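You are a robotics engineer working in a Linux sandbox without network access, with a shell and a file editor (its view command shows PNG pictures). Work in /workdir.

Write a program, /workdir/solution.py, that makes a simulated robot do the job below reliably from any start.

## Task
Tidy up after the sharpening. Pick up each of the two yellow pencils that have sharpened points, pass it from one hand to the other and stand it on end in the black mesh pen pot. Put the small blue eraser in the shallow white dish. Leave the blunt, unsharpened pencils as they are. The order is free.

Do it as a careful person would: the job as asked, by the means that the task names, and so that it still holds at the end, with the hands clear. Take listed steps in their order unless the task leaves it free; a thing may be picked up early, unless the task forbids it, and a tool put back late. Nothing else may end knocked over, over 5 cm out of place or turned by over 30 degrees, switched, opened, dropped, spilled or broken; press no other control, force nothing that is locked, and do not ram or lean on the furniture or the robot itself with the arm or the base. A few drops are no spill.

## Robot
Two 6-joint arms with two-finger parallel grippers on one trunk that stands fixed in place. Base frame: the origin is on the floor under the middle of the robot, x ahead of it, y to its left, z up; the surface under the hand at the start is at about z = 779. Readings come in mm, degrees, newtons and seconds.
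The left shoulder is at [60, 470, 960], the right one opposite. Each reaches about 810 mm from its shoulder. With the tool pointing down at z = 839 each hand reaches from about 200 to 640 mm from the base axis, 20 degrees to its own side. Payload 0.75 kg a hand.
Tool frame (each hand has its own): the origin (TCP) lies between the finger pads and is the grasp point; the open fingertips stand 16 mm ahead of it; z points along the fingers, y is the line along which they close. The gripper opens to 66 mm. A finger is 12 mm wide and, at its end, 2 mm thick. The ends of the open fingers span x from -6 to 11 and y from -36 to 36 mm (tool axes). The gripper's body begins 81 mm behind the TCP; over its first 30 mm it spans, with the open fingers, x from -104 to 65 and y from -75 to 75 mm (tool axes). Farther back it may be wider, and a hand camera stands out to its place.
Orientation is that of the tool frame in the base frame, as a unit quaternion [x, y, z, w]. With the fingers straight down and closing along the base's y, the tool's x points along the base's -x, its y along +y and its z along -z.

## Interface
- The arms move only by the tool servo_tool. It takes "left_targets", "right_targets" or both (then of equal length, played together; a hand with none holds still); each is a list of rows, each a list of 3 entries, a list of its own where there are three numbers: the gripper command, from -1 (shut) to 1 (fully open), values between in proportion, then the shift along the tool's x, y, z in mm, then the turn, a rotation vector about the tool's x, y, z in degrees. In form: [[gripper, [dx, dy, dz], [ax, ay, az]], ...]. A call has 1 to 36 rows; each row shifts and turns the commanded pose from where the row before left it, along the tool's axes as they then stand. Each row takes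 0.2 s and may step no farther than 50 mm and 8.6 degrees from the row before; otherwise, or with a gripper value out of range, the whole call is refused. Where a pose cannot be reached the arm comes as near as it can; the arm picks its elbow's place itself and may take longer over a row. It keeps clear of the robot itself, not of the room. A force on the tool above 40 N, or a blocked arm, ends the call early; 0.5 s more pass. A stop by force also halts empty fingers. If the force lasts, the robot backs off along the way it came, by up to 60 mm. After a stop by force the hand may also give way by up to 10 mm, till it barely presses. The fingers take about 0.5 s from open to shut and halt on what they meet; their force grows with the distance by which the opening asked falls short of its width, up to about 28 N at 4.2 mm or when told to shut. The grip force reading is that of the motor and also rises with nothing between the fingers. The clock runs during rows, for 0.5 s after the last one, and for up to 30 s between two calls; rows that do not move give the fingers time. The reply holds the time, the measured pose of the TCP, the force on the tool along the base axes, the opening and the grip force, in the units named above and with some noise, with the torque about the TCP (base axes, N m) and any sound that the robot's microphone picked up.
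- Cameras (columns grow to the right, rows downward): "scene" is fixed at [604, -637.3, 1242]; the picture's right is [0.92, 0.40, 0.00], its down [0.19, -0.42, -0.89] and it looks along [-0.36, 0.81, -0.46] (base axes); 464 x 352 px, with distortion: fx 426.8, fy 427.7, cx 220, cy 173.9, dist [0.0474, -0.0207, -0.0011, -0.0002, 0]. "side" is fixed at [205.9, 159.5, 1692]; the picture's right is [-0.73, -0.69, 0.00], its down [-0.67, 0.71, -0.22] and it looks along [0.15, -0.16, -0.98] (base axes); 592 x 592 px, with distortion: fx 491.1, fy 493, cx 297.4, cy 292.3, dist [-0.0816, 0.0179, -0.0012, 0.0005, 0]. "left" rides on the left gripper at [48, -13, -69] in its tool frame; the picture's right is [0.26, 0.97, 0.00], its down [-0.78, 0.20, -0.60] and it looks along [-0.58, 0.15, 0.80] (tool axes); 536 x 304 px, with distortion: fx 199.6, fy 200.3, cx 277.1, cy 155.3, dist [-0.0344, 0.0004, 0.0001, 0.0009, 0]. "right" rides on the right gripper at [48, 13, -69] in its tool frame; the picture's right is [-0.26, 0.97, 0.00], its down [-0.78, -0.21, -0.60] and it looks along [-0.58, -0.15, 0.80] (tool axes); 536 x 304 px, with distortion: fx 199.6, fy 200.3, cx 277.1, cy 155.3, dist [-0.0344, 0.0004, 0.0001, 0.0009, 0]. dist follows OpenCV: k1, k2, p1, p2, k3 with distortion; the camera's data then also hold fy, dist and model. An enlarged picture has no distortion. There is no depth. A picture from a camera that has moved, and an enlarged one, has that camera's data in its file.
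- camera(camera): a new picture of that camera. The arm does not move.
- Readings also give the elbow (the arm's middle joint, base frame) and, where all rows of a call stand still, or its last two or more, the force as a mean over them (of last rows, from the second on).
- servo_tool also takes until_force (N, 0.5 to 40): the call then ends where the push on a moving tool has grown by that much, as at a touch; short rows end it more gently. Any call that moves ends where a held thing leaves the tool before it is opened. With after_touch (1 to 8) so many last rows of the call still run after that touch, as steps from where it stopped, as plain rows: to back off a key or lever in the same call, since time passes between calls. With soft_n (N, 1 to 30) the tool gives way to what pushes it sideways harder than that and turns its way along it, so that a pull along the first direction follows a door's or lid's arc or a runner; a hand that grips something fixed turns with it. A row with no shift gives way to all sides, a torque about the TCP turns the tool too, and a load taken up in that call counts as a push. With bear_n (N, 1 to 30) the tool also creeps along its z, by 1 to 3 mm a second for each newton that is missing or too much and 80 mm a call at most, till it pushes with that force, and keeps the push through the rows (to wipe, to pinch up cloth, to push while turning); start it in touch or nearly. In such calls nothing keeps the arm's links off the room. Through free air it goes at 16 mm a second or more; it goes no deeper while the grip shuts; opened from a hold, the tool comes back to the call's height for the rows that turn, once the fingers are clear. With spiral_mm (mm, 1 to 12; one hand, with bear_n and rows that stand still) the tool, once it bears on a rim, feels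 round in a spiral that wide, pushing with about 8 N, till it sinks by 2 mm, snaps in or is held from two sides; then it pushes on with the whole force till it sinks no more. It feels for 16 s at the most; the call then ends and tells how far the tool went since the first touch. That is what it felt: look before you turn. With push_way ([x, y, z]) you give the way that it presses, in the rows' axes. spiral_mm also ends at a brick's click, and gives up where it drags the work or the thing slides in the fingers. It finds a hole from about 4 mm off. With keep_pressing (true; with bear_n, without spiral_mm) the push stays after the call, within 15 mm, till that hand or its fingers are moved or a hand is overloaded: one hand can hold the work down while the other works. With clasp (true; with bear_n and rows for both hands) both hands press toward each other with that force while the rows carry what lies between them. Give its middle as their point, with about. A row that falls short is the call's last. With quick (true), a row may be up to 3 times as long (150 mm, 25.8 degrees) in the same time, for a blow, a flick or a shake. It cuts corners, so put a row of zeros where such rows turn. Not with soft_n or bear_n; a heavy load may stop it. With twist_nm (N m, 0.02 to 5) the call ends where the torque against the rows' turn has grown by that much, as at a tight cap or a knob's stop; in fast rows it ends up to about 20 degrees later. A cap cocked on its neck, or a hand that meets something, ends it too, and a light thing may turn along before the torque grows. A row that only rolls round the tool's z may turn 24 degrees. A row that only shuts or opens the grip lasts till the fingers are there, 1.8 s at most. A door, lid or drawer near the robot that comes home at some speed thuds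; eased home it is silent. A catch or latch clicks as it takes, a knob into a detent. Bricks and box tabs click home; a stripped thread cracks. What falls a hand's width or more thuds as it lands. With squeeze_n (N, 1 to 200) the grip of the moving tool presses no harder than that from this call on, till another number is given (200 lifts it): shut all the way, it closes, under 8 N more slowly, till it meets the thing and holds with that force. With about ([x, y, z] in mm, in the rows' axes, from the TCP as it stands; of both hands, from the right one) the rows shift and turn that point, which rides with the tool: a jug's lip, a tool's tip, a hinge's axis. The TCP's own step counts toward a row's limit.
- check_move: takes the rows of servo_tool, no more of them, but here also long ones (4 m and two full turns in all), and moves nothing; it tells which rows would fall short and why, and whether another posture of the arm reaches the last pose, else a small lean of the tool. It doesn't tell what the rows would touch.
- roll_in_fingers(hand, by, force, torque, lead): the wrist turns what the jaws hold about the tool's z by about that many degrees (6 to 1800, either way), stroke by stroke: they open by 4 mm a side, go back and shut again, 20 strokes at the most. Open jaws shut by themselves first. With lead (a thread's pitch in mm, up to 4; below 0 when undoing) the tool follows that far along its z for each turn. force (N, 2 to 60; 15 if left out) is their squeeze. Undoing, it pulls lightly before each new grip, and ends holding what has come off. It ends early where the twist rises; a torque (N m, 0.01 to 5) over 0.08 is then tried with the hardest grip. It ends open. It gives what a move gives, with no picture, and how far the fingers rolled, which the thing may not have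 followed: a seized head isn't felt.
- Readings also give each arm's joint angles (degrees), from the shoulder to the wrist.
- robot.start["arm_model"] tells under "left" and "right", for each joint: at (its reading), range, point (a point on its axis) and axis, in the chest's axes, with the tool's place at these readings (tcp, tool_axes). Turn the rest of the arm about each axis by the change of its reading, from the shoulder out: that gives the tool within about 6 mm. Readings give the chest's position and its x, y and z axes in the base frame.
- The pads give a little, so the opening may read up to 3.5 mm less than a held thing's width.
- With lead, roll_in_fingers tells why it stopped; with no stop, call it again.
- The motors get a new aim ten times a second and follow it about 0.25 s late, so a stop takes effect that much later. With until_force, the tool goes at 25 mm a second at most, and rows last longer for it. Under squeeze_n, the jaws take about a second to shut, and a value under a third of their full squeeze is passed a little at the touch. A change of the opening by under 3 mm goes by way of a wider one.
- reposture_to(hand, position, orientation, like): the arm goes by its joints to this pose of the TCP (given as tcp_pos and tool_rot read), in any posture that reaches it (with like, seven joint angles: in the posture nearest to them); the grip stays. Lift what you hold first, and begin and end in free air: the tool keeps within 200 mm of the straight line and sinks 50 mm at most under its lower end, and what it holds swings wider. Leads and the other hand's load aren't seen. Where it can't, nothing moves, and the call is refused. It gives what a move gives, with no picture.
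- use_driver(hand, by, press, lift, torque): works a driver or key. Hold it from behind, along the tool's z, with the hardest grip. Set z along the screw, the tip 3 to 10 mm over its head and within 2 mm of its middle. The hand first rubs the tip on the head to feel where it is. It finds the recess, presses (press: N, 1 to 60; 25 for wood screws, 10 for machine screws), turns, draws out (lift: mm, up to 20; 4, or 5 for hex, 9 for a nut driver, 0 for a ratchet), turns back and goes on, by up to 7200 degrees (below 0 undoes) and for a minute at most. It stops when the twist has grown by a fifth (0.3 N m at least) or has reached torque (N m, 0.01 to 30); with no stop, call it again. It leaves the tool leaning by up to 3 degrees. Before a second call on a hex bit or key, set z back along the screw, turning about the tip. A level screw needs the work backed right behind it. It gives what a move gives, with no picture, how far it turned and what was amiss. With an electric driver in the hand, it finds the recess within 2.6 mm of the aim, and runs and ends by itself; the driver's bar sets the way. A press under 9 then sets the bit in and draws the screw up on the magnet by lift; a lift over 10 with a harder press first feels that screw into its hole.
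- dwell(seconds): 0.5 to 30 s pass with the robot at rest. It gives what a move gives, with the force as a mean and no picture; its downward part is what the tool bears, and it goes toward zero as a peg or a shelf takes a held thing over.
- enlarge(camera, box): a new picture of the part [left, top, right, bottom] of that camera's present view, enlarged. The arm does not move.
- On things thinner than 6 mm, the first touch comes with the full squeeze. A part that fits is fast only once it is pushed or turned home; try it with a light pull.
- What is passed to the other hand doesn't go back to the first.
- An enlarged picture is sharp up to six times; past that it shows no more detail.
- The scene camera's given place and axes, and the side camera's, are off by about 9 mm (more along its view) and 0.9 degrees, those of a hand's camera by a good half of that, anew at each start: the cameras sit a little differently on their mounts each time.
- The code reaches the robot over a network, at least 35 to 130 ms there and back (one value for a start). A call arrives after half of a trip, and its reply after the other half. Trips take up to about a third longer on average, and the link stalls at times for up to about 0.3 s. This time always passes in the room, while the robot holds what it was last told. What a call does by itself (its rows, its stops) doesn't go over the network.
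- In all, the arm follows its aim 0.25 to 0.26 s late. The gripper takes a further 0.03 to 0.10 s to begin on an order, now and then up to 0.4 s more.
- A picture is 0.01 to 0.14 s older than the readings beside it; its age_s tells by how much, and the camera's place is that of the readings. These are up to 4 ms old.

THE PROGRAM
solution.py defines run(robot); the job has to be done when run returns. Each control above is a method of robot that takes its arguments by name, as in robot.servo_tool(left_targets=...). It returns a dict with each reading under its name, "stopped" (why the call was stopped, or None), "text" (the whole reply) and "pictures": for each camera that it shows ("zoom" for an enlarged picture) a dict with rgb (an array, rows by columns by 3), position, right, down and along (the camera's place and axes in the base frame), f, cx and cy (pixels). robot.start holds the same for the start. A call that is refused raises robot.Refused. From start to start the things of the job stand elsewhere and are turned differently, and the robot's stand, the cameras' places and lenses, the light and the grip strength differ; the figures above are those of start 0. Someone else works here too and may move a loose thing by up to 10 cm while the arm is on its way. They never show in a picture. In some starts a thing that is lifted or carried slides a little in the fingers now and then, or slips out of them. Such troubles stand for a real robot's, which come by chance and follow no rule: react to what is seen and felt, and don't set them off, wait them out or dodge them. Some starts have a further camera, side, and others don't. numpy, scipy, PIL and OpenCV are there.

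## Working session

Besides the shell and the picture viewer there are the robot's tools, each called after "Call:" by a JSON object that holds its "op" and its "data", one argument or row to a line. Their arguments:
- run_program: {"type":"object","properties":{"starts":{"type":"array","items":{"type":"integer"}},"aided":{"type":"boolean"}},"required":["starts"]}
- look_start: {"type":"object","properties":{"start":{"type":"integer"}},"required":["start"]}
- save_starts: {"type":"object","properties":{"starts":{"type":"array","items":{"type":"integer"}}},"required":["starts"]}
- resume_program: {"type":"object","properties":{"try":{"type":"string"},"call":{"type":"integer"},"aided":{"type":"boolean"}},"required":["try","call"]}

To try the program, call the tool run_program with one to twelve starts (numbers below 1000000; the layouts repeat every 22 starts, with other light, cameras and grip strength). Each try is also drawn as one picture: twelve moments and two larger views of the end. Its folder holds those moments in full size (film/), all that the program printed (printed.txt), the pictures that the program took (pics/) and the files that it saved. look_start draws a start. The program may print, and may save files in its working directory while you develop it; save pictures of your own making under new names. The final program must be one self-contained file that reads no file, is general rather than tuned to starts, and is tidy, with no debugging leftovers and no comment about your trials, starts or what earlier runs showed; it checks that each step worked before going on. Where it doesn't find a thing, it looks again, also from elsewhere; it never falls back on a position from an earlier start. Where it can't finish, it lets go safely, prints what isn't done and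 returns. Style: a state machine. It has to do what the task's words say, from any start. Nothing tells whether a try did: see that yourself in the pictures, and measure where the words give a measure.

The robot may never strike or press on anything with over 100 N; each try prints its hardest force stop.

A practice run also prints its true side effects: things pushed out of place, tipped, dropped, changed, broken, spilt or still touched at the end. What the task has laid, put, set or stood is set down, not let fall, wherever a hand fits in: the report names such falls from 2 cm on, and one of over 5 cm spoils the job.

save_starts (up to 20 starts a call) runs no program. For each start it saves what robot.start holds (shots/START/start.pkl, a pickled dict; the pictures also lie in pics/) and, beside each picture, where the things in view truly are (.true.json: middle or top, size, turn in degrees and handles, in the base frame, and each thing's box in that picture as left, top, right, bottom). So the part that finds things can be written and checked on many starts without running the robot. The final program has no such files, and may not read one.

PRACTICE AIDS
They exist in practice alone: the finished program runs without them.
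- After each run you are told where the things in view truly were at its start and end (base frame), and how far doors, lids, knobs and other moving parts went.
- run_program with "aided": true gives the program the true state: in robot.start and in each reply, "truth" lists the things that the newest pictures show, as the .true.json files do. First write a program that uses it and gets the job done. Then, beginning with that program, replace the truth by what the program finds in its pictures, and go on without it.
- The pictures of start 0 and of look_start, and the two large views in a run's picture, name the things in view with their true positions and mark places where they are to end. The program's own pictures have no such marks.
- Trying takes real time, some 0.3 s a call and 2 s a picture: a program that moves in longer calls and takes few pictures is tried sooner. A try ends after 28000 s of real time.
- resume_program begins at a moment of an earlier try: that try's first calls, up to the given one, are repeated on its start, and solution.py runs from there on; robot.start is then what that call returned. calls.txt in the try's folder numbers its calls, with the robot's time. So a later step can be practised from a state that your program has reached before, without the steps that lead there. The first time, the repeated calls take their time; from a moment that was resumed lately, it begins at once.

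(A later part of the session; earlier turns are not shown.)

```bash
cd /workdir; cat base.py
```

```text
import itertools
import numpy as np
from scipy.spatial.transform import Rotation

UP = np.array([0.0, 0.0, 1.0])
FINGERS_DOWN = np.diag([-1.0, 1.0, -1.0])
FULL_GAP = 66.0
TIP = 16.0


class Trouble(Exception):
    """A step did not work out."""


def unit(v):
    return np.asarray(v, float) / np.linalg.norm(v)


def turn(rotvec_deg):
    return Rotation.from_rotvec(np.radians(rotvec_deg)).as_matrix()


def turn_of(matrix):
    return np.degrees(Rotation.from_matrix(matrix).as_rotvec())


def heading(v):
    return float(np.degrees(np.arctan2(v[1], v[0])))


def level(deg):
    return np.array([np.cos(np.radians(deg)), np.sin(np.radians(deg)), 0.0])


def wrap(deg, period=360.0):
    return (deg + period / 2) % period - period / 2


def attitude(yaw, tilt=0.0, roll=0.0):
    """Tool axes with the fingers swung from straight down by tilt towards the heading yaw."""
    return turn([0, 0, yaw]) @ turn([0, -tilt, 0]) @ FINGERS_DOWN @ turn([0, 0, roll])


class Chain:
    """Kinematics of one arm (waist, shoulder, elbow, spherical wrist), from the robot's own model."""

    USED = [0, 1, 3, 4, 5, 6]

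    def __init__(self, start, side):
        model = start["arm_model"][side]
        home = np.array(model["at"], float)[self.USED]
        points = np.array(model["point"], float)[self.USED] + start["chest position"]
        axes = np.array(model["axis"], float)[self.USED]
        tool = np.array(model["tool_axes"], float)
        self.limits = np.array(model["range"], float)[self.USED]
        self.shoulder = points[1]
        upper, fore = points[2] - points[1], points[4] - points[2]
        self.upper, self.fore = np.linalg.norm(upper), np.linalg.norm(fore)
        self.hand = np.linalg.norm(model["tcp"] + np.array(start["chest position"]) - points[4])
        yaw = heading(upper + fore)
        across = np.cross(UP, level(yaw))
        self.sign = np.sign([axes[0, 2], axes[1] @ across, axes[2] @ across, axes[3] @ fore, axes[4] @ across, axes[5] @ tool[2]])
        dips = [np.degrees(np.arctan2(-v[2], v @ level(yaw))) for v in (upper, fore)]
        self.zero = np.array([yaw, dips[0], dips[1] - dips[0], 0, 0, 0]) - np.r_[(self.sign * home)[:3], 0, 0, 0]
        self.mount = attitude(0, 90)

    def pose(self, q):
        yaw, dip, bend, *wrist = self.zero + self.sign * q
        upper, fore = (turn([0, 0, yaw]) @ turn([0, d, 0]) for d in (dip, dip + bend))
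        rot = fore @ Rotation.from_euler("XYX", wrist, degrees=True).as_matrix() @ self.mount
        return self.shoulder + self.upper * upper[:, 0] + self.fore * fore[:, 0] + self.hand * rot[:, 2], rot

    def solve(self, pos, rot, margin=8.0):
        """Joint angles for a tool pose, elbow up and forearm unflipped, or None."""
        wrist = pos - self.hand * rot[:, 2] - self.shoulder
        far = np.linalg.norm(wrist)
        if not 120 < far < self.upper + self.fore - margin:
            return None
        at_shoulder, at_wrist = (np.degrees(np.arccos((a * a + far * far - b * b) / (2 * a * far)))
                                 for a, b in ((self.upper, self.fore), (self.fore, self.upper)))
        yaw, dip, bend = heading(wrist), -np.degrees(np.arcsin(wrist[2] / far)) - at_shoulder, at_shoulder + at_wrist
        rest = (turn([0, 0, yaw]) @ turn([0, dip + bend, 0])).T @ rot @ self.mount.T
        twist = 0.0 if abs(rest[1, 0]) < 0.008 else wrap(np.degrees(np.arctan2(rest[1, 0], -rest[2, 0])), 180)
        rest = turn([-twist, 0, 0]) @ rest
        pitch, roll = np.degrees([np.arctan2(-rest[2, 0], rest[0, 0]), np.arctan2(-rest[1, 2], rest[1, 1])])
        q = (np.array([yaw, dip, bend, twist, pitch, roll]) - self.zero) * self.sign
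        return q if np.all(q > self.limits[:, 0] + 3) and np.all(q < self.limits[:, 1] - 3) else None


class Arm:
    """One arm. It leads each joint by the lag that the joint's friction has shown."""

    LAG = np.array([[-0.15, -1.9, -0.6, -0.2, -0.3, -0.3], [0.15, 0.6, 0.4, 0.2, 0.3, 0.3]])

    def __init__(self, robot, side):
        self.robot, self.side = robot, side
        self.chain = Chain(robot.start, side)
        self.read(robot.start)
        self.lag = self.LAG.copy()
        self.grip = 1.0
        self.resync()

    def read(self, reply):
        self.pos = np.array(reply[self.side + "_tcp_pos"], float)
        self.rot = Rotation.from_quat(reply[self.side + "_tool_rot"]).as_matrix()
        self.q = np.array(reply[self.side + "_joint angles"], float)[Chain.USED]
        finer = self.chain.solve(self.pos, self.rot, 0.0)
        if finer is not None and np.abs(finer - self.q).max() < 3:
            self.q = finer
        self.gap = float(reply[self.side + "_finger_gap"])
        self.force = np.array(reply[self.side + "_wrist_force"], float)
        self.last = reply

    def resync(self):
        self.aim, self.lead = self.q.copy(), np.zeros(6)

    def facing(self, pos, tilt=0.0, roll=0.0):
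        """Tool axes with the fingers in the arm's own upright plane through pos."""
        return attitude(heading(pos - self.chain.shoulder), tilt, roll)

    def aligned(self, point, way, own_point, own_way):
        """The pose in the arm's own plane that puts a held line, given in the tool's axes, on a line in the room."""
        skew = np.arctan(own_way[1] / own_way[0])
        radius, pos = own_way[0] / np.cos(skew), point
        for _ in range(4):
            want = turn([0, 0, -heading(pos - self.chain.shoulder)]) @ way
            spin = np.arcsin(np.clip(want[1] / radius, -1, 1))
            tilt = wrap(180 + np.degrees(np.arctan2(radius * np.cos(spin), own_way[2]) - np.arctan2(want[0], want[2])))
            pos = point - self.facing(pos, tilt, np.degrees(spin - skew)) @ own_point
        return pos, self.facing(pos, tilt, np.degrees(spin - skew))

    def reaches(self, pos, rot, margin=8.0):
        return self.chain.solve(np.asarray(pos, float), rot, margin) is not None

    def joints_for(self, pos, rot):
        q = self.chain.solve(pos, rot, 3.0)
        if q is None:
            raise Trouble(f"the {self.side} hand cannot reach {np.round(pos)}")
        return q

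    def move(self, pos, rot=None, speed=170.0, straight=False, within=None):
        """Go to a pose, easing in and out; with within, correct until the tool is that near."""
        here, now = self.chain.pose(self.aim)
        rot = now if rot is None else rot
        goal, swing = self.joints_for(pos, rot), turn_of(now.T @ rot)
        length = max(np.linalg.norm(pos - here), 4.5 * np.abs(goal - self.aim).max())
        count = int(np.ceil(max(7.5 * length / speed, np.sqrt(length / 3), 1)))
        path = []
        for share in (1 - np.cos(np.pi * np.arange(1, count) / count)) / 2:
            q = self.chain.solve(here + (pos - here) * share, now @ turn(swing * share), 1.0) if straight else None
            path.append(self.aim + (goal - self.aim) * share if q is None else q)
        for attempt in range(4):
            before = self.q
            self.follow([goal] if attempt else path + [goal], self.q if attempt else self.aim)
            self.learn_lag(before)
            if np.linalg.norm(self.pos - pos) < (within or 25.0):
                break
        if np.linalg.norm(self.pos - pos) > 25:
            raise Trouble(f"the {self.side} hand stayed behind")

    def load(self, q):
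        """Factors on the lags: the shoulder's, when it lifts, grows with the reach."""
        factors = np.ones((2, 6))
        factors[0, 1] = np.clip((np.linalg.norm((self.chain.pose(q)[0] - self.chain.shoulder)[:2]) - 150) / 450, 0.3, 1.3)
        return factors

    def follow(self, path, last, slack=False):
        """Run through joint angles. Each joint is led the way it goes from last on, or with slack neither way."""
        rows, (pos, rot) = [], self.chain.pose(self.aim + self.lead)
        for q in path:
            lags = self.lag * self.load(q)
            self.lead = lags.mean(0) if slack else np.clip(self.lead + 12 * (q - last), *lags)
            self.aim = last = q
            to_pos, to_rot = self.chain.pose(q + self.lead)
            swing = turn_of(rot.T @ to_rot)
            parts = int(max(np.linalg.norm(to_pos - pos) // 48, np.linalg.norm(swing) // 8.3)) + 1
            for k in range(parts):
                shift = (rot @ turn(swing * k / parts)).T @ (to_pos - pos) / parts
                rows.append([self.grip, shift.tolist(), (swing / parts).tolist()])
            pos, rot = to_pos, to_rot
        self.send(rows + self.rest(2))

    def learn_lag(self, before):
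        load = self.load(self.aim)
        shown = (self.aim + self.lead - self.q) / load
        for j, (k, way) in itertools.product((0, 1, 2, 4), enumerate((-1, 1))):
            slid = way * (self.q[j] - before[j]) > 0.3 and way * (shown[k, j] - self.lag[1 - k, j]) > 0
            if np.isclose(self.lead[j], self.lag[k, j] * load[k, j]) and (slid or way * (shown[k, j] - self.lag[k, j]) > 0):
                self.lag[k, j] += 0.7 * (np.clip(shown[k, j], *sorted([0.0, 2.5 * self.LAG[k, j]])) - self.lag[k, j])

    def touch_down(self, depth, step=3.0):
        """Sink in short steps until the hand no longer follows, then take the weight off. Tells whether it touched."""
        pos, rot = self.chain.pose(self.aim)
        heights = []
        for sunk in np.arange(step, depth + step, step):
            self.follow([self.joints_for(pos - sunk * UP, rot)], self.aim)
            heights.append(self.pos[2])
            if len(heights) > 3 and heights[-3] - heights[-1] < 0.4 * step:
                note('touch', np.diff(heights), self.force[2]) #dev
                self.follow([self.q], self.q, slack=True)
                return True
        note('no touch', np.diff(heights), self.force[2]) #dev
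        return False

    def rest(self, count):
        return [[self.grip, [0, 0, 0], [0, 0, 0]]] * count

    def send(self, rows):
        for first in range(0, len(rows), 36):
            self.accept(self.robot.servo_tool(**{self.side + "_targets": rows[first:first + 36]}))
            if any("out of reach" in key for key in self.last):
                return self.catch_up()

    def accept(self, reply):
        self.read(reply)
        if reply["stopped"]:
            self.resync()
            raise Trouble(f"the {self.side} arm was stopped: {reply['stopped']}")

    def catch_up(self):
        """Rows can fall short where the wrist is straight. Then the arm goes to the end of the path by its joints."""
        q = self.aim + self.lead
        pos, rot = self.chain.pose(q)
        note('catch up', {k: v for k, v in self.last.items() if 'reach' in k}, pos - self.pos) #dev
        self.resync()
        reply = self.robot.reposture_to(hand=self.side, position=pos.tolist(), orientation=Rotation.from_matrix(rot).as_quat().tolist(),
                                        like=np.insert(q, 2, 0.0).tolist())
        self.aim = q
        self.accept(reply)

    def open_to(self, gap):
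        self.grip = float(np.clip(2 * gap / FULL_GAP - 1, -1, 1))
        self.send(self.rest(2))
```

```bash
cd /workdir; sed -n 1,400p task.py
```

```text
from enum import Enum, auto
from base import *
from vision import *

# Levels and the part of the bench that is searched, in the base frame.
TABLE, BOARD = 760.0, 785.0
AREA_MIDDLE, AREA_HALF = np.array([450.0, -30.0]), np.array([230.0, 340.0])
SWEEP = np.array([(470, -130), (480, -290), (330, -200), (610, -170), (340, 130), (480, 130), (610, 80), (450, 0), (300, -10), (470, 250)])
HAND_RANGE = 720.0

# Places in the tool's axes.
CAMERA, PAD, TAKING_PLACE = np.array([48.0, 0.0, -69.0]), np.array([1.0, 0.0, 12.0]), np.array([0.0, 0.0, 7.0])

PENCILS_WANTED = 2
LOW_GRIP, HIGH_GRIP = -45.0, 62.0    # from the pencil's middle up to the giving and to the taking hand
TAKING_TILT, LEAN = 74.0, 13.0       # the pencil is set down leaning away from the hand, so that it settles that way
PENCIL_GAPS, ERASER_GAPS = (1.2, 10.0), (4.5, 33.0)

Held = namedtuple("Held", "name gaps middle way")


def box_points(*spans):
    axes = [np.linspace(low, high, int((high - low) / 25) + 2) for low, high in spans]
    return np.stack(np.meshgrid(*axes), -1).reshape(-1, 3)


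BODY = np.vstack([box_points((-35, 35), (-75, 75), (-180, -81)), box_points((-104, 65), (-30, 30), (-130, -81)),
                  box_points((35, 65), (-30, 30), (-81, -60)), box_points((-8, 8), (-45, 45), (-80, -15)),
                  box_points((-5, 5), (-22, 22), (-15, TIP))])


class NotFound(Trouble):
    """A whole search has come to nothing."""


class Hand(Arm):
    """An arm with its camera and what it holds."""

    def __init__(self, robot, side):
        super().__init__(robot, side)
        self.mount = View(robot.start["pictures"][side])
        self.mount.pos, self.mount.rot = self.rot.T @ (self.mount.pos - self.pos), self.rot.T @ self.mount.rot
        self.brightest = self.mount.rgb.mean(-1) * self.is_open()
        self.shift, self.calibrated = np.zeros(3), False
        self.home = np.array([270.0, np.sign(self.chain.shoulder[1]) * 240, 1050.0])
        self.held, self.hold_tries = None, 0

    def is_open(self):
        return self.gap > FULL_GAP - 1.5

    def holds(self, name):
        return self.held is not None and self.held.name == name

    def bearing(self, place):
        return heading(place - self.chain.shoulder)

    def range_to(self, place):
        return np.linalg.norm((place - self.chain.shoulder)[:2])

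    def look(self):
        """A picture, with the camera's place corrected by where it sees its own fingertips."""
        view = View(self.robot.camera(camera=self.side)["pictures"][self.side])
        if self.is_open() and not self.calibrated:
            self.brightest = np.maximum(self.brightest, view.rgb.mean(-1))
            shift, contrast = fit_fingertips(self.mount, self.brightest)
            if contrast > 45:
                self.shift, self.calibrated = shift, True
            note('calib', self.side, shift, contrast) #dev
        self.rot = view.rot @ self.mount.rot.T
        self.pos = view.pos - self.rot @ self.mount.pos
        view.pos += view.rot @ self.shift
        bodies = list(finger_corners(self.gap, 50.0))
        if self.holds("eraser"):
            middle, way = self.held.middle, self.held.way
            ends = eraser_ends(view, self.pos + self.rot @ middle, self.rot @ way, self.rot[:, 1])
            note('eraser ends', ends, middle) #dev
            if ends is not None:
                self.held = self.held._replace(middle=middle + ends.mean() * way)
                bodies.append(np.array([middle + end * way + [0, side * (self.gap / 2 + 3), 0] for end in ends for side in (-1, 1)]))
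        hide(view, [self.pos + body @ self.rot.T for body in bodies])
        keep(view) #dev
        return view

    def enlarge(self, view, points):
        """An enlarged picture of the part of the last view that holds the points."""
        pixels = view.project(points)
        middle = np.clip((pixels.min(0) + pixels.max(0)) / 2, 30, view.size - 30)
        half = np.maximum((pixels.max(0) - pixels.min(0)) / 2, 28)
        box = np.r_[np.maximum(middle - half, 0), np.minimum(middle + half, view.size)]
        closer = View(self.robot.enlarge(camera=self.side, box=box.astype(int).tolist())["pictures"]["zoom"])
        closer.pos += closer.rot @ self.shift
        keep(closer) #dev
        return closer

    def check_hold(self):
        if self.held and self.gap < self.held.gaps[0]:
            name, self.held = self.held.name, None
            raise Trouble(f"the {name} is not in the {self.side} hand")

    def grasp(self, name, gaps, middle, way):
        self.open_to(0.0)
        note('grasp', self.side, self.gap, self.rot.T @ (middle - self.pos), self.rot.T @ way) #dev
        if not gaps[0] < self.gap < gaps[1]:
            self.open_to(self.gap + 25)
            raise Trouble(f"the {self.side} hand did not get the {name}")
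        flat = np.array([1.0, 0.0, 1.0])
        self.held = Held(name, gaps, self.rot.T @ (middle - self.pos) * flat, unit(self.rot.T @ way * flat))
        self.hold_tries = 3

    def release(self, gap):
        self.check_hold()
        self.held = None
        self.open_to(gap)

    def shift_by(self, step, **options):
        self.move(self.chain.pose(self.aim)[0] + step, **options)

    def outline(self):
        """Points all over the hand and a pencil in it, in the tool's axes."""
        if self.holds("pencil"):
            return np.vstack([BODY, self.held.middle + np.linspace(-0.5, 0.5, 20)[:, None] * PENCIL_LENGTH * self.held.way])
        return BODY


class State(Enum):
    SURVEY = auto()
    CHOOSE = auto()
    PICK_PENCIL = auto()
    PASS_PENCIL = auto()
    STAND_PENCIL = auto()
    CHECK_POT = auto()
    PICK_ERASER = auto()
    PLACE_ERASER = auto()
    CHECK_DISH = auto()
    LAY_DOWN = auto()
    RECOVER = auto()
    FINISH = auto()
    END = auto()


class Job:
    """The right hand picks things up and the left hand puts them away. Each state is a method that names the next."""

    def __init__(self, robot):
        self.robot = robot
        self.left, self.right = self.hands = Hand(robot, "left"), Hand(robot, "right")
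        self.pot = self.dish = self.eraser = None
        self.pot_lost = self.pot_changed = self.eraser_done = False
        self.dish_view = None    # the picture in which the dish was found
        self.passed = 0          # pencils that are known to have been passed
        self.untouched = None    # the pencil that lay beside the one that was picked up
        self.lost_at = None      # where a pencil was last held
        self.standing = []       # foot and direction of the pencils in the pot, from the middle of its floor
        self.bare = []           # places where a pencil has been taken away
        self.task, self.tries = "pencil", {"pencil": 12, "eraser": 9, "recovery": 30}

    def run(self):
        state = State.SURVEY
        while state is not State.END:
            note('==', state.name) #dev
            try:
                state = getattr(self, state.name.lower())()
            except (Trouble, self.robot.Refused) as trouble:
                print(f"{state.name}: {trouble}")
                self.tries[self.task] -= 2 * isinstance(trouble, NotFound)
                self.tries["recovery"] -= 1
                if self.tries["recovery"] < 6:
                    self.tries.update(pencil=0, eraser=0)
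                state = State.RECOVER if self.tries["recovery"] > 0 else State.END
        if len(self.standing) < PENCILS_WANTED:
            print(f"Not done: {PENCILS_WANTED - len(self.standing)} of the sharpened pencils not seen standing in the pot.")
        if not self.eraser_done:
            print("Not done: the blue eraser is not seen in the dish.")

    # Moving without touching anything

    def room(self, hand, pos, rot):
        """How far a pose keeps the hand from the pot and the pencils in it."""
        if self.pot is None:
            return np.inf
        points = pos - self.pot + hand.outline() @ rot.T
        rooms = [np.maximum(np.hypot(points[:, 0], points[:, 1]) - POT_RADIUS, points[:, 2] - POT_DEPTH).min()]
        half = PENCIL_LENGTH / 2
        return min(rooms + [line_distance(points, foot + half * way, way, half).min() - 12 for foot, way in self.standing])

    def travel(self, hand, pos, rot, **options):
        """Go to a pose, by way of a greater height where the pot is in the way."""
        here, now = hand.chain.pose(hand.aim)
        routes = []
        for lift in (0, 40, 80, 120, 160):
            top = min(here[2], pos[2]) + lift
            stops = [(np.r_[p[:2], max(p[2], top)], r) for p, r in ((here, now), (pos, rot))]
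            ends = [hand.chain.solve(*stop, 3.0) for stop in stops]
            if ends[0] is not None and ends[1] is not None:
                room = min(self.room(hand, *hand.chain.pose(q)) for q in np.linspace(*ends, 14))
                routes.append((min(room, 22.0) - lift / 50, stops))
        for stop in max(routes, key=lambda route: route[0])[1] if routes else []:
            if min(np.linalg.norm(stop[0] - here), np.linalg.norm(stop[0] - pos)) > 1:
                hand.move(*stop)
        hand.move(pos, rot, **options)
        hand.check_hold()

    def rise(self, hand, height):
        """Straight up, drawing the hand in as far as its reach demands."""
        pos, rot = hand.chain.pose(hand.aim)
        for back in range(0, 200, 15):
            goal = np.r_[pos[:2], height] - back * level(hand.bearing(pos))
            if pos[2] < height and hand.reaches(goal, rot):
                hand.move(goal, rot, straight=True)
                break
        hand.check_hold()

    def withdraw(self, hand):
        """Out of the other hand's way and the cameras' view."""
        with_pencil = hand.holds("pencil")
        home = hand.home + 90 * with_pencil * UP
        if np.linalg.norm(hand.pos - home) > 25:
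            self.rise(hand, TABLE + 290 if with_pencil else BOARD + 110)
            self.travel(hand, home, hand.facing(home, 55 if with_pencil else 25))

    def look_at(self, hand, target, yaws, distance, angle, tilts=(4, 14, 24, 34, 44)):
        """A picture with the target at a distance, and at an angle from the fingers' direction. None if no pose serves."""
        sight = CAMERA + turn([0, -angle, 0]) @ [0, 0, distance]
        for yaw in yaws:
            for tilt in tilts:
                rot = attitude(yaw, tilt)
                pos = target - rot @ sight
                if hand.reaches(pos, rot) and self.room(hand, pos, rot) > 15:
                    self.travel(hand, pos, rot)
                    return hand.look()
        return None

    # Finding things

    def fixed_views(self):
        names = [name for name in self.robot.start["pictures"] if name not in ("left", "right")]
        return [View(self.robot.camera(camera=name)["pictures"][name]) for name in names]

    def hand_for(self, hands, place):
        """The first of the hands that has a place within its range; any other of them makes way."""
        chosen = next((hand for hand in hands if hand.range_to(place) < HAND_RANGE), min(hands, key=lambda hand: hand.range_to(place)))
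        for hand in hands:
            if hand is not chosen and np.linalg.norm((hand.pos - place)[:2]) < 330:
                self.withdraw(hand)
        return chosen

    def leads(self, hands, finder, z, known):
        """Likely places: the last known one, then what the fixed cameras show, then what a sweep of the hands shows."""
        if known is not None:
            yield known
        for again in (False, True):
            for hand in hands if again else []:
                self.withdraw(hand)
            found = [seen for view in self.fixed_views() for seen in finder(view, np.r_[AREA_MIDDLE, z], AREA_HALF)]
            note('leads', [(round(float(f.score), 2), f.pos[:2].round().tolist()) for f in sorted(found, key=lambda seen: -seen.score)[:4]]) #dev
            yield from sorted(found, key=lambda seen: -seen.score)[:3]
        start = hands[0].home if known is None else known.pos
        for spot in sorted((np.r_[xy, z] for xy in SWEEP), key=lambda spot: np.linalg.norm((spot - start)[:2])):
            hand = self.hand_for(hands, spot)
            view = self.look_at(hand, spot, [hand.bearing(spot)], 340, 15)
            if view:
                yield from sorted(finder(view, spot, (150, 150)), key=lambda seen: -seen.score)[:2]

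    def locate(self, name, hands, finder, z, inspect, known=None):
        """Follow the leads until a close look bears one out. Gives the hand that looked and what it saw."""
        tried = []
        for lead in self.leads(hands, finder, z, known):
            if any(np.linalg.norm(lead.pos[:2] - other) < 25 for other in tried):
                continue
            tried.append(lead.pos[:2])
            swings = [0, 25, -25]
            for _ in range(5):
                hand = self.hand_for(hands, lead.pos)
                aim, (lead, sure) = lead.pos, inspect(hand, lead, hand.bearing(lead.pos) + swings[0])
                note('inspect', name, hand.side, aim, lead, sure) #dev
                if lead is None or not sure and len(swings) == 1:
                    break
                if not sure:
                    swings.pop(0)
                elif np.linalg.norm((lead.pos - aim)[:2]) < 28:
                    if hand.calibrated:
                        return hand, lead
                    self.calibrate(hand)
        raise NotFound(f"no {name} was found")

    def calibrate(self, hand):
        """Look about until both open fingertips have been seen against something light."""
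        for spot in sorted((np.r_[xy, BOARD] for xy in SWEEP), key=hand.range_to)[:6]:
            if not hand.calibrated:
                self.look_at(hand, spot, [hand.bearing(spot)], 290, 26)
        hand.calibrated = True

    def locate_pot(self, hand):
        known = None if self.pot is None else Sighting(1.0, self.pot, 0.0)
        self.pot = self.locate("pot", [hand], find_pots, TABLE + POT_FLOOR, self.inspect_pot, known)[1].pos
        self.pot_lost = False
        self.withdraw(hand)

    def locate_dish(self):
        known, self.dish = self.dish, None
        self.dish = self.locate("dish", [self.left], find_dishes, TABLE + DISH_RIM, self.inspect_dish, known)[1]

    def inspect_pot(self, hand, lead, yaw):
        view = self.look_at(hand, lead.pos, [yaw], 370, 13, (20, 30, 40, 50))
        found = find_pots(view, lead.pos, (120, 120)) if view else []
        seen = max(found, key=lambda seen: seen.score, default=None)
        return seen, seen and seen.score > 0.45 and fit_rim(view, seen.pos).score > 0.25

    def inspect_dish(self, hand, lead, yaw):
        place = np.r_[lead.pos[:2], TABLE + DISH_RIM]
        self.dish_view = view = self.look_at(hand, place, [yaw], 280, 14)
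        found = find_dishes(view, place, (110, 110)) if view else []
        if not found or found[0].score < 0.62:
            return None, False
        seen = fit_dish(view, found[0])
        note('dish scores', found[0].score, seen.score) #dev
        return seen, seen.score > 0.5 and found[0].score + seen.score > 1.4

    def inspect_eraser(self, hand, lead, yaw):
        view = self.look_at(hand, lead.pos, [yaw], 230, 14)
        seen = max(find_erasers(view, lead.pos, (130, 130)) if view else [], key=lambda seen: seen.score, default=None)
        return seen, seen and seen.score > 0.4

    def lying_pencils(self, view, middle, half):
        """Pencils within a hand's range that are not in the pot; the clear ones near the pot score best."""
        return [seen._replace(score=min(seen.score, 0.6) - np.linalg.norm(seen.pos - self.pot) / 2000)
                for seen in find_pencils(view, middle, half)
                if min(hand.range_to(seen.pos) for hand in self.hands) < HAND_RANGE
                and line_distance(np.r_[self.pot[:2], seen.pos[2]], seen.pos, level(seen.yaw), 120) > 25]

    def inspect_pencil(self, hand, lead, yaw):
        """A pencil counts as sharpened when its paint ends in a cone of bare wood."""
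        view = self.look_at(hand, lead.pos, [yaw + wrap(lead.yaw - yaw, 180), yaw], 250, 27)
        found = self.lying_pencils(view, lead.pos, (110, 110)) if view else []
        sharpened = []
        for seen in sorted(found, key=lambda seen: np.linalg.norm(seen.pos - lead.pos))[:4]:
            trace = trace_pencil(view, seen.pos, level(seen.yaw), 12, 6)
            if trace:
                a, b = (view.on_level(end, lead.pos[2]) for end in trace.ends)
                note('pencil', seen.score, (a + b) / 2, np.linalg.norm(b - a), np.array(trace.beyond)) #dev
                if max(trace.beyond) > 0.125 and abs(np.linalg.norm(b - a) / PAINT_LENGTH - 1) < 0.25:
                    sharpened.append(Sighting(trace.strength, (a + b) / 2, heading(b - a)))
        if self.lost_at is None and len(sharpened) > 1:
            self.untouched = sharpened[1]
        return (sharpened[0], True) if sharpened else (None, False)

    # Picking up and setting down

    def grip_pose(self, hand, choices, tilts):
        """Of the grips (cost, place, yaw), the cheapest that the hand reaches with room to spare: place, yaw, tilt."""
        options = []
        for cost, place, yaw in choices:
            for rank, tilt in enumerate(tilts):
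                rot = attitude(yaw, tilt)
                pos = place - rot @ PAD
                if hand.reaches(pos + 55 * UP, rot, 14.0) and hand.reaches(pos - 25 * UP, rot, 14.0):
                    twist, stretch = abs(wrap(yaw - hand.bearing(place))), sum(not hand.reaches(pos, rot, m) for m in (20, 26, 32, 38))
                    options.append((cost + 2 * rank + twist / 30 + 1.5 * stretch + max(0.0, 25 - self.room(hand, pos, rot)), place, yaw, tilt))
        note('grip pose', min(options, key=lambda option: option[0], default=None)) #dev
        return min(options, key=lambda option: option[0])[1:] if options else None

    def hover(self, hand, place, yaw, tilt, height):
        rot = attitude(yaw, tilt)
        self.travel(hand, place - rot @ (hand.held.middle if hand.holds("eraser") else PAD) + height * UP, rot, within=2.5)

    def straddle(self, hand, grip, gap, slack, refind):
        """Bring the open fingers down on either side of a lying thing, looking on the way. Gives its place and yaw."""
        if grip is None:
            raise Trouble(f"the {hand.side} hand cannot get there")
        place, yaw, tilt = grip
        hand.grip = 2 * gap / FULL_GAP - 1
        for height in (55, 26):
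            self.hover(hand, place, yaw, tilt, height)
            place, yaw = refind(hand.look(), place, yaw)
        self.hover(hand, place, yaw, tilt, 18)
        for _ in range(3):
            if not hand.touch_down(60):
                raise Trouble("the fingers met no surface")
            view = hand.look()
            pad = hand.pos + hand.rot @ PAD
            place, yaw = refind(view, np.r_[place[:2], pad[2]], yaw)
            along, across, _ = (place - pad) @ attitude(yaw)
            note('straddle', pad, np.array([along, across, wrap(yaw - heading(-hand.rot[:, 0]))])) #dev
            if abs(across) < 4 and abs(along) < slack:
                return place, yaw
            hand.shift_by(20 * UP)
            self.hover(hand, place, yaw, tilt, 13)
        raise Trouble("the fingers did not come down round the thing")

    def take_pencil(self, hand, grip, offset):
        """Lift a lying pencil, gripping it so far ahead of its middle."""
        expected = np.array([-0.5, 0.5]) * PAINT_LENGTH - offset

        def refind(view, place, yaw):
            trace = trace_pencil(view, place - 0.4 * offset * level(yaw), level(yaw), 25, 10)
            if trace is None:
                raise Trouble("the pencil is not where it was")
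            near, far = (view.on_level(end, place[2]) for end in trace.ends)
            way = unit(far - near)
            errors = (np.array([near, far]) - place) @ way - expected
```

```bash
cd /workdir; sed -n 400,763p task.py; cat hooks.txt
```

```text
            errors = (np.array([near, far]) - place) @ way - expected
            note('refind', errors, (near - place) @ level(yaw + 90)) #dev
            if np.abs(errors).min() > 22 or np.linalg.norm(far - near) < 40:
                raise Trouble("the pencil has been moved")
            slide = errors[int(offset > 0)] if np.abs(errors).max() < 35 and abs(errors[1] - errors[0]) < 14 else 0.0
            return near + ((place - near) @ way + slide) * way, heading(way)

        place, yaw = self.straddle(hand, grip, 34, 10, refind)
        middle = place - offset * level(yaw)
        hand.grasp("pencil", PENCIL_GAPS, middle, level(yaw))
        if place[2] > BOARD - 4:
            self.bare += [middle + along * level(yaw) for along in (-63, -45, -20, 5)]
        self.lost_at = middle
        self.rise(hand, place[2] + 90)

    def take_eraser(self, hand, seen):
        def refind(view, place, yaw):
            found = [seen for seen in find_erasers(view, place, (45, 45)) if seen.score > 0.3]
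            seen = min(found, key=lambda seen: np.linalg.norm(seen.pos - place), default=None)
            if seen is None or np.linalg.norm(seen.pos - place) > 35:
                raise Trouble("the eraser is not where it was")
            return seen.pos, yaw + wrap(seen.yaw - yaw, 90)

        grip = self.grip_pose(hand, [(12 * (k % 2), seen.pos, seen.yaw + 90 * k) for k in range(4)], (3, 10, 17, 24, 30, 36, 42, 48))
        endwise = grip is not None and abs(wrap(grip[1] - seen.yaw, 180)) > 45
        place, yaw = self.straddle(hand, grip, 56 if endwise else 44, 5, refind)
        hand.grasp("eraser", ERASER_GAPS, place, level(yaw))
        self.rise(hand, place[2] + 50)

    def set_down(self, hand, depth):
        if not hand.touch_down(depth):
            hand.check_hold()
            raise Trouble("there is nothing to set it on")
        hand.release(hand.gap + 9)
        self.rise(hand, hand.pos[2] + 55)
        hand.grip = 1.0

    # Watching the pot with the right hand's camera

    def watch_pot(self, side):
        """A picture of the pot from one of two sides."""
        rim = self.pot + POT_DEPTH * UP
        yaws = self.left.bearing(rim) + np.array([[70, 76], [114, 106, 98]][side])
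        view = self.look_at(self.right, rim, yaws, 345, 23, (32, 40, 48))
        if view is None:
            raise Trouble("the right hand cannot watch the pot")
        return view

    def see_pot(self, view):
        """The middles of the pot's floor and rim, as a view shows them."""
        seen = max(find_pots(view, self.pot, (130, 130)), key=lambda seen: seen.score, default=None)
        rim = seen and fit_rim(view, seen.pos)
        if seen is None or seen.score < 0.35 or rim.score < 0.22:
            note('pot?', seen, rim) #dev
            self.pot_lost = True
            raise Trouble("the pot is not in sight")
        note('pot', seen.score, seen.pos - self.pot, rim.score, rim.pos - POT_DEPTH * UP - self.pot) #dev
        if np.linalg.norm((rim.pos - self.pot)[:2]) > 60:
            self.pot = np.r_[rim.pos[:2], self.pot[2]]
        return fit_floor(view, seen.pos).pos, rim.pos

    def measure_held_pencil(self, sides):
        """The foot and direction of the pencil in the left hand, from the middle of the pot's floor, and how the pot was last seen."""
        left, sights = self.left, []
        for side in sides:
            view = self.watch_pot(side)
            floor, rim = self.see_pot(view)
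            view = anchored(view, floor, rim)
            trace = trace_pencil(view, left.pos + left.rot @ left.held.middle - rim + POT_DEPTH * UP, left.rot @ left.held.way, 50, 18)
            if trace is None or np.linalg.norm(trace.ends[1] - trace.ends[0]) < 70:
                left.open_to(0.0)
                left.check_hold()
                raise Trouble("the pencil is not seen over the pot")
            mark(view, trace.ends, [0, 0, 0], POT_DEPTH * UP) #dev
            sights.append([view.pos, *trace.ends])
        ends = cross_sights(sights)
        way = unit(ends[0, 1] - ends[0, 0])
        note('ends', ends.reshape(-1, 3)) #dev
        return max(ends[:, 0], key=lambda end: end[2]) - way * (PENCIL_LENGTH - PAINT_LENGTH) / 2, way, (floor, rim)

    def see_offered_pencil(self, grip, way, slack, swing):
        """Where the left hand is to take the upright pencil, and the pencil's direction, by the left camera."""
        view, stub = self.left.look(), PAINT_LENGTH / 2 - HIGH_GRIP
        trace = trace_pencil(view, grip - 25 * way, way, slack, swing)
        if trace is None or np.linalg.norm(trace.ends[1] - trace.ends[0]) < 20:
            raise Trouble("the left hand does not see the pencil")
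        mark(view, trace.ends) #dev
        top, way = trace.ends[1], unit(trace.ends[1] - trace.ends[0])
        top = range_pencil(self.left.enlarge(view, top - 14 * way + box_points((-12, 12), (-12, 12), (-13, 13))), top, way)
        _dev['views'][-1]['trace'] = (trace.ends[1], way, top, self.left.pos, self.left.rot) #dev
        if top is None:
            raise Trouble("the pencil's width is not clear")
        return top - stub * way, way

    def free_line(self):
        """The foot and direction for the next pencil that keep its way down clear of the wall and of other pencils."""
        axes = turn([0, 0, self.left.bearing(self.pot)])
        options = []
        for ahead, aside, splay in itertools.product(range(-20, -3, 4), range(-20, 21, 4), (-5, 0, 5)):
            foot, way = axes @ [ahead, aside, 0.0], axes @ turn([splay, LEAN, 0]) @ UP
            swept = foot + np.arange(0, 170, 6)[:, None, None] * way + np.arange(0, 130, 6)[:, None] * UP
            rooms = [POT_RADIUS - np.hypot(*end[:2]) for end in (foot, foot + way * POT_DEPTH / way[2])]
            rooms += [line_distance(swept, other + 95 * along, along, 95).min() for other, along in self.standing]
            options.append((min(rooms) - abs(splay) / 5, foot, way))
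        note('free line', max(options, key=lambda option: option[0])) #dev
        return max(options, key=lambda option: option[0])[1:]

    # The states

    def survey(self):
        if self.dish is None and self.tries["eraser"] > 0:
            self.task = "eraser"
            self.locate_dish()
        if self.pot is None and self.tries["pencil"] > 0:
            self.task = "pencil"
            self.locate_pot(self.left)
        return State.CHOOSE

    def choose(self):
        left, right = self.hands
        held = left.held or right.held
        if not held and (self.pot is None and self.tries["pencil"] > 0 or self.dish is None and self.tries["eraser"] > 0):
            return State.SURVEY
        if held:
            self.task = held.name
        elif self.tries["pencil"] > 0 and (self.pot_changed or len(self.standing) < PENCILS_WANTED):
            self.task = "pencil"
        elif self.tries["eraser"] > 0 and not self.eraser_done:
            self.task = "eraser"
        else:
            return State.FINISH
        if self.task == "pencil" and self.pot_changed and not held:
            return State.CHECK_POT
        self.tries[self.task] -= 1
        if not held:
            return State.PICK_PENCIL if self.task == "pencil" else State.PICK_ERASER
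        holder = left if left.held else right
        holder.hold_tries -= 1
        if self.tries[self.task] < 0 or holder.hold_tries < 0:
            return State.LAY_DOWN
        if self.task == "eraser":
            return State.PLACE_ERASER if left.held and self.dish else State.LAY_DOWN
        return State.PASS_PENCIL if right.held else State.STAND_PENCIL if self.passed > len(self.standing) else State.LAY_DOWN

    def pick_pencil(self):
        """A pencil that has been passed and then lost stays with the left hand, where that can take it by its far end."""
        left, right = self.hands
        left.grip = right.grip = 1.0
        all_passed = self.passed == PENCILS_WANTED
        known = self.untouched or (None if self.lost_at is None else Sighting(1.0, np.r_[self.lost_at[:2], BOARD + 4], 0.0))
        hand, seen = self.locate("sharpened pencil", [left, right] if all_passed else [right, left], self.lying_pencils,
                                 BOARD + PENCIL_BREADTH / 2, self.inspect_pencil, known)
        if self.lost_at is not None:
            fresh = self.untouched and np.linalg.norm(seen.pos - self.untouched.pos) < 25 and abs(wrap(seen.yaw - self.untouched.yaw, 180)) < 9
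            if not fresh and (hand is right or not all_passed):
                self.passed = len(self.standing)
            if fresh:
                self.untouched = None
        offset, tilts = (LOW_GRIP, (8, 15, 22, 29, 36)) if hand is right else (HIGH_GRIP, (-16, -8, 0, 8))
        grip = self.grip_pose(hand, [(0, seen.pos + offset * level(yaw), yaw) for yaw in (seen.yaw, seen.yaw + 180)], tilts)
        if grip is None and hand is left:
            self.passed, offset = len(self.standing), LOW_GRIP
            grip = self.grip_pose(hand, [(0, seen.pos + offset * level(yaw), yaw) for yaw in (seen.yaw, seen.yaw + 180)], (8, 22, 36))
        self.take_pencil(hand, grip, offset)
        return State.PASS_PENCIL if hand is right else State.STAND_PENCIL if self.passed > len(self.standing) else State.LAY_DOWN

    def pass_pencil(self):
        left, right = self.hands
        slant = max(right.held.way[2], 0.0)
        self.lost_at = place = np.array([425.0, min(-55.0, self.pot[1] - 140), BOARD + 165 + 190 * slant])
        poses = [right.aligned(place, turn(lean * level(right.bearing(place) + 90)) @ UP, right.held.middle, right.held.way)
                 for lean in range(0, 24, 4)]
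        self.travel(right, *next((pose for pose in poses if right.reaches(*pose)), poses[0]))
        way = right.rot @ right.held.way
        grip = right.pos + right.rot @ right.held.middle + HIGH_GRIP * way

        own_way = attitude(0, TAKING_TILT).T @ UP
        left.grip = 1.0
        pos = grip + left.facing(grip, TAKING_TILT) @ [25.0, 0.0, -85.0]
        self.travel(left, pos, left.facing(pos, TAKING_TILT))
        grip, way = self.see_offered_pencil(grip, way, 50, 18)
        if way[2] < 0.85 or np.hypot(*(grip - right.pos)[:2]) > 80 or not 55 < (grip - right.pos)[2] < 175:
            raise Trouble("the pencil does not stand as expected in the right hand")
        for back in (34.0, 0.0, 0.0, 0.0, 0.0):
            left.move(*left.aligned(grip, way, TAKING_PLACE + [0, 0, back], own_way), within=2.5)
            grip, way = self.see_offered_pencil(grip, way, 22, 8)
            error = left.rot.T @ (grip - left.pos) - TAKING_PLACE
            note('taking', error, left.rot.T @ way, grip - right.pos) #dev
            if np.all(np.abs(error) < [8.0, 3.0, 3.5]):
                break
        else:
            raise Trouble("the left fingers did not come round the pencil")
        experiment(self, grip, way, own_way) #dev
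        right.open_to(0.0)
        right.check_hold()
        left.grasp("pencil", PENCIL_GAPS, grip - HIGH_GRIP * way, way)
        self.passed += 1
        right.held = None
        right.open_to(FULL_GAP)
        right.shift_by(-80 * right.rot[:, 2])
        left.open_to(0.0)
        left.check_hold()
        return State.STAND_PENCIL

    def stand_pencil(self):
        left, right = self.hands
        if self.pot_lost:
            self.withdraw(left)
            self.locate_pot(right)
        place, lean = self.free_line()
        self.pot_changed, self.lost_at, above = True, self.pot, POT_DEPTH + 32.0

        def pose(height):
            return left.aligned(self.pot + place + height * UP, lean, left.held.middle - PENCIL_LENGTH / 2 * left.held.way, left.held.way)

        for attempt in range(4):
            self.travel(left, *pose(above), within=2.5)
            foot, way, (floor, rim) = self.measure_held_pencil((1, 0) if attempt % 2 else (0, 1))
            middle, own_way = left.held.middle, left.held.way
            grip = left.pos + left.rot @ (middle - middle @ own_way * own_way)
            end = grip - way * (grip[2] - self.pot[2] - foot[2]) / way[2]
            note('foot', foot - place - above * UP, way, lean, np.linalg.norm(grip - end)) #dev
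            if way @ lean < 0.7 or not 105 < np.linalg.norm(grip - end) < 210:
                raise Trouble("the pencil does not hang as expected in the left hand")
            left.held = left.held._replace(middle=left.rot.T @ (end + PENCIL_LENGTH / 2 * way - left.pos), way=left.rot.T @ way)
            self.pot = np.r_[(end - foot)[:2], self.pot[2]]
            if np.linalg.norm((foot - place)[:2]) < 22 and abs(foot[2] - above) < 22 and way @ lean > np.cos(np.radians(8)):
                break
        else:
            raise Trouble("the pencil could not be brought over the pot")
        for height in (POT_DEPTH + 20, POT_DEPTH / 2 + 10, 20):
            left.move(*pose(height), speed=100, within=3.0)
            left.check_hold()
        view = right.look()
        shifted = fit_floor(view, view.on_level(floor, self.pot[2]))
        note('floor again', shifted.score, view.on_level(shifted.pos, floor[2]) - floor) #dev
        if shifted.score < 0.25 or np.linalg.norm(view.on_level(shifted.pos, floor[2]) - floor) > 10:
            raise Trouble("the pot has shifted")
        view = anchored(view, floor, rim)
        trace = trace_pencil(view, place + 20 * UP + PENCIL_LENGTH / 2 * lean, lean, 20, 10)
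        if trace: note('inside', trace.ends - place - 20 * UP, line_distance(trace.ends, place + 20 * UP, lean, 300)); mark(view, trace.ends) #dev
        if trace is None:
            raise Trouble("the pencil is not seen in the pot")
        touched = left.touch_down(38, 2.5)
        note('touched', touched, left.pos - pose(0)[0]) #dev
        left.release(36)
        left.shift_by(-60 * left.rot[:, 2])
        self.rise(left, self.pot[2] + 270)
        return State.CHECK_POT

    def check_pot(self):
        self.withdraw(self.left)
        if self.pot_lost:
            self.locate_pot(self.right)
        views = []
        for side in (1, 0):
            view = self.watch_pot(side)
            floor, rim = self.see_pot(view)
            views.append(anchored(self.right.enlarge(view, rim + box_points((-65, 65), (-65, 65), (0, 70))), floor, rim))
            _dev['views'][-1]['anchor'] = (floor, rim, self.passed) #dev
        self.standing = find_standing_pencils(views)[:self.passed]
        self.pot_changed = False
        return State.CHOOSE

    def pick_eraser(self):
        self.left.grip = self.right.grip = 1.0
        hand, self.eraser = self.locate("blue eraser", self.hands, find_erasers, BOARD + ERASER_SIZE[2] / 2, self.inspect_eraser, self.eraser)
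        if self.in_dish(self.eraser.pos):
            return State.CHECK_DISH
        self.take_eraser(hand, self.eraser)
        return State.PLACE_ERASER if hand is self.left else State.LAY_DOWN

    def lay_down(self):
        """Lay what a hand holds on a bare place within the range of both hands. That is how the eraser gets to the left hand."""
        hand, other = self.hands if self.left.held else self.hands[::-1]
        self.withdraw(other)
        name, places = hand.held.name, self.bare or [np.r_[AREA_MIDDLE, BOARD + 4]]
        if name == "eraser":
            choices = [(0, place, other.bearing(place) + swing) for place in places for swing in (0, -20, 20)]
            place, yaw, _ = self.grip_pose(other, choices, (10, 17, 24, 30, 36)) or (places[0], 0.0, 0.0)
            grip = self.grip_pose(hand, [(0, place, yaw), (0, place, yaw + 180)], (3, 10, 17, 24, 30, 36))
        else:
            flat = np.degrees(np.arctan2(hand.held.way[2], -hand.held.way[0]))
            grip = self.grip_pose(hand, [(abs(yaw) / 10, place, yaw) for place in places for yaw in range(-90, 91, 30)], [flat])
        if grip is None:
            raise Trouble(f"the {hand.side} hand finds no place for the {name}")
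        if name == "eraser":
            self.eraser = Sighting(1.0, *grip[:2])
        else:
            self.lost_at = grip[0]
            self.bare = [place for place in self.bare if line_distance(place, grip[0], level(grip[1]), PENCIL_LENGTH) > 35]
        for height in (55, 18):
            self.hover(hand, *grip, height)
        self.set_down(hand, 60)
        self.withdraw(hand)
        return State.CHOOSE

    def place_eraser(self):
        hand, dish = self.left, self.dish._replace(pos=np.r_[self.dish.pos[:2], TABLE + DISH_RIM + 1])
        sunk, endwise = (DISH_RIM - DISH_FLOOR - ERASER_SIZE[2] / 2) * UP, hand.gap > ERASER_SIZE[:2].mean()
        choices = [(-3 * room, dish.pos + turn([0, 0, dish.yaw]) @ local - sunk, dish.yaw + swing + 90 * endwise + flip)
                   for room, local, swing in free_places(self.dish_view, self.dish) for flip in (0, 180)]
        grip = self.grip_pose(hand, choices, (9, 15, 21, 27))
        if grip is None:
            raise Trouble("the left hand cannot get into the dish")
        place, yaw, tilt = grip
        local, swing = (place - dish.pos) @ turn([0, 0, dish.yaw]), yaw - dish.yaw
        self.eraser = Sighting(1.0, place, yaw)
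        view = self.look_at(hand, dish.pos, [yaw, hand.bearing(place)], 250, 9, (tilt, tilt + 10, tilt + 20))
        for step, height in enumerate((75, 40, 22, 22, 22)):
            seen = refind_dish(view or hand.look(), dish, 12 if step > 1 else 36, self.dish_view, self.dish)
            note('dish', seen.score, seen.pos - dish.pos, seen.yaw - dish.yaw) #dev
            if seen.score < (0.25 if step else 0.4):
                self.dish = None
                raise Trouble("the dish is not where it was")
            dish, view = seen._replace(pos=np.r_[seen.pos[:2], dish.pos[2]]), None
            place = dish.pos + turn([0, 0, dish.yaw]) @ local
            if step > 2 and np.linalg.norm((hand.pos + hand.rot @ hand.held.middle - place)[:2]) < 3:
                break
            self.hover(hand, place, dish.yaw + swing, tilt, height)
        self.set_down(hand, 45)
        return State.CHECK_DISH

    def in_dish(self, place):
        return self.dish is not None and bool(np.all(np.abs((place - self.dish.pos) @ turn([0, 0, self.dish.yaw]))[:2] < DISH_SIZE / 2 - 8))

    def check_dish(self):
        self.locate_dish()
        found = [seen for seen in find_erasers(self.dish_view, self.dish.pos - 9 * UP, (70, 70)) if seen.score > 0.3]
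        note('eraser in dish', [((seen.pos - self.dish.pos) @ turn([0, 0, self.dish.yaw]), seen.score) for seen in found]) #dev
        self.eraser_done = any(self.in_dish(seen.pos) for seen in found)
        if not self.eraser_done:
            raise Trouble("the eraser is not in the dish")
        return State.CHOOSE

    def recover(self):
        """Empty hands open, back off and make way; a hand that still holds something keeps it, lifted clear."""
        for hand in self.hands:
            if hand.held:
                hand.open_to(0.0)
                hand.check_hold()
        if self.left.held:
            self.right.held = None
        for hand in self.hands:
            if not hand.held and np.linalg.norm(hand.pos - hand.home) > 25:
                hand.open_to(max(hand.gap, 30.0))
                pos, rot = hand.chain.pose(hand.aim)
                if hand.reaches(pos - 55 * rot[:, 2], rot):
                    hand.move(pos - 55 * rot[:, 2], straight=True)
                hand.grip = 1.0
                self.withdraw(hand)
        for hand in self.hands:
            if hand.held:
                self.rise(hand, TABLE + 275 if hand is self.left and hand.holds("pencil") else BOARD + 70)
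        return State.CHOOSE

    def finish(self):
        for hand in self.hands:
            self.withdraw(hand)
        return State.END


def run(robot):
    Job(robot).run()


import pickle, time, traceback
np.set_printoptions(precision=2, suppress=True, linewidth=220)
_dev = dict(views=[], calls=0, log=[], t=0.0, file=None, truth=None)
_print = print
def print(*a):
    _print(*a); note('PRINT', *a)
def note(*a):
    _dev['file'] = _dev['file'] or open('notes.txt', 'w')
    a = [np.round(x, 2) if isinstance(x, (float, np.floating)) else x for x in a]
    _print(f"[c{_dev['calls']} v{len(_dev['views']) - 1} {_dev['t']:.0f}s]", ' '.join(str(x) for x in a).replace('\n', '').replace('np.float64', '').replace('array', ''), file=_dev['file'], flush=True)
def keep(view):
    d = dict(view.__dict__); d['rgb'] = _dev['raw']; d['mask'] = np.packbits(np.isnan(view.rgb[..., 0])); d['marks'] = []; d['truth'] = _dev['truth']
    _dev['views'].append(d)
def mark(view, *points):
    _dev['views'][-1]['marks'] += [p for q in points for p in view.project(np.reshape(q, (-1, 3)))]
class _Proxy:
    def __init__(s, robot): s._r, s.start, s.Refused = robot, robot.start, robot.Refused
    def __getattr__(s, name):
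        def call(**kw):
            r = getattr(s._r, name)(**kw); _dev['calls'] += 1; _dev['t'] = r.get('time', _dev['t'])
            if r.get('pictures'):
                p = list(r['pictures'].values())[0]; _dev['raw'] = np.uint8(p['rgb']); _dev['truth'] = r.get('truth')
                if kw.get('camera') in ('scene', 'side'): keep(View(p))
            _dev['log'].append((name, kw, {k: v for k, v in r.items() if k not in ('pictures', 'text')}))
            if r.get('stopped') or r.get('heard'): note('EVENT', r.get('stopped'), r.get('heard'))
            return r
        return call
def experiment(*a): pass
_run = run
def run(robot):
    try: _run(_Proxy(robot))
    except Exception: note('CRASH', traceback.format_exc()); raise
    finally:
        for d in _dev['views']: d['rgb'] = cv2.imencode('.png', d['rgb'])[1]
        pickle.dump(dict(views=_dev['views'], log=_dev['log'], start={k: v for k, v in robot.start.items() if k != 'pictures'}), open('dev.pkl', 'wb'))
```

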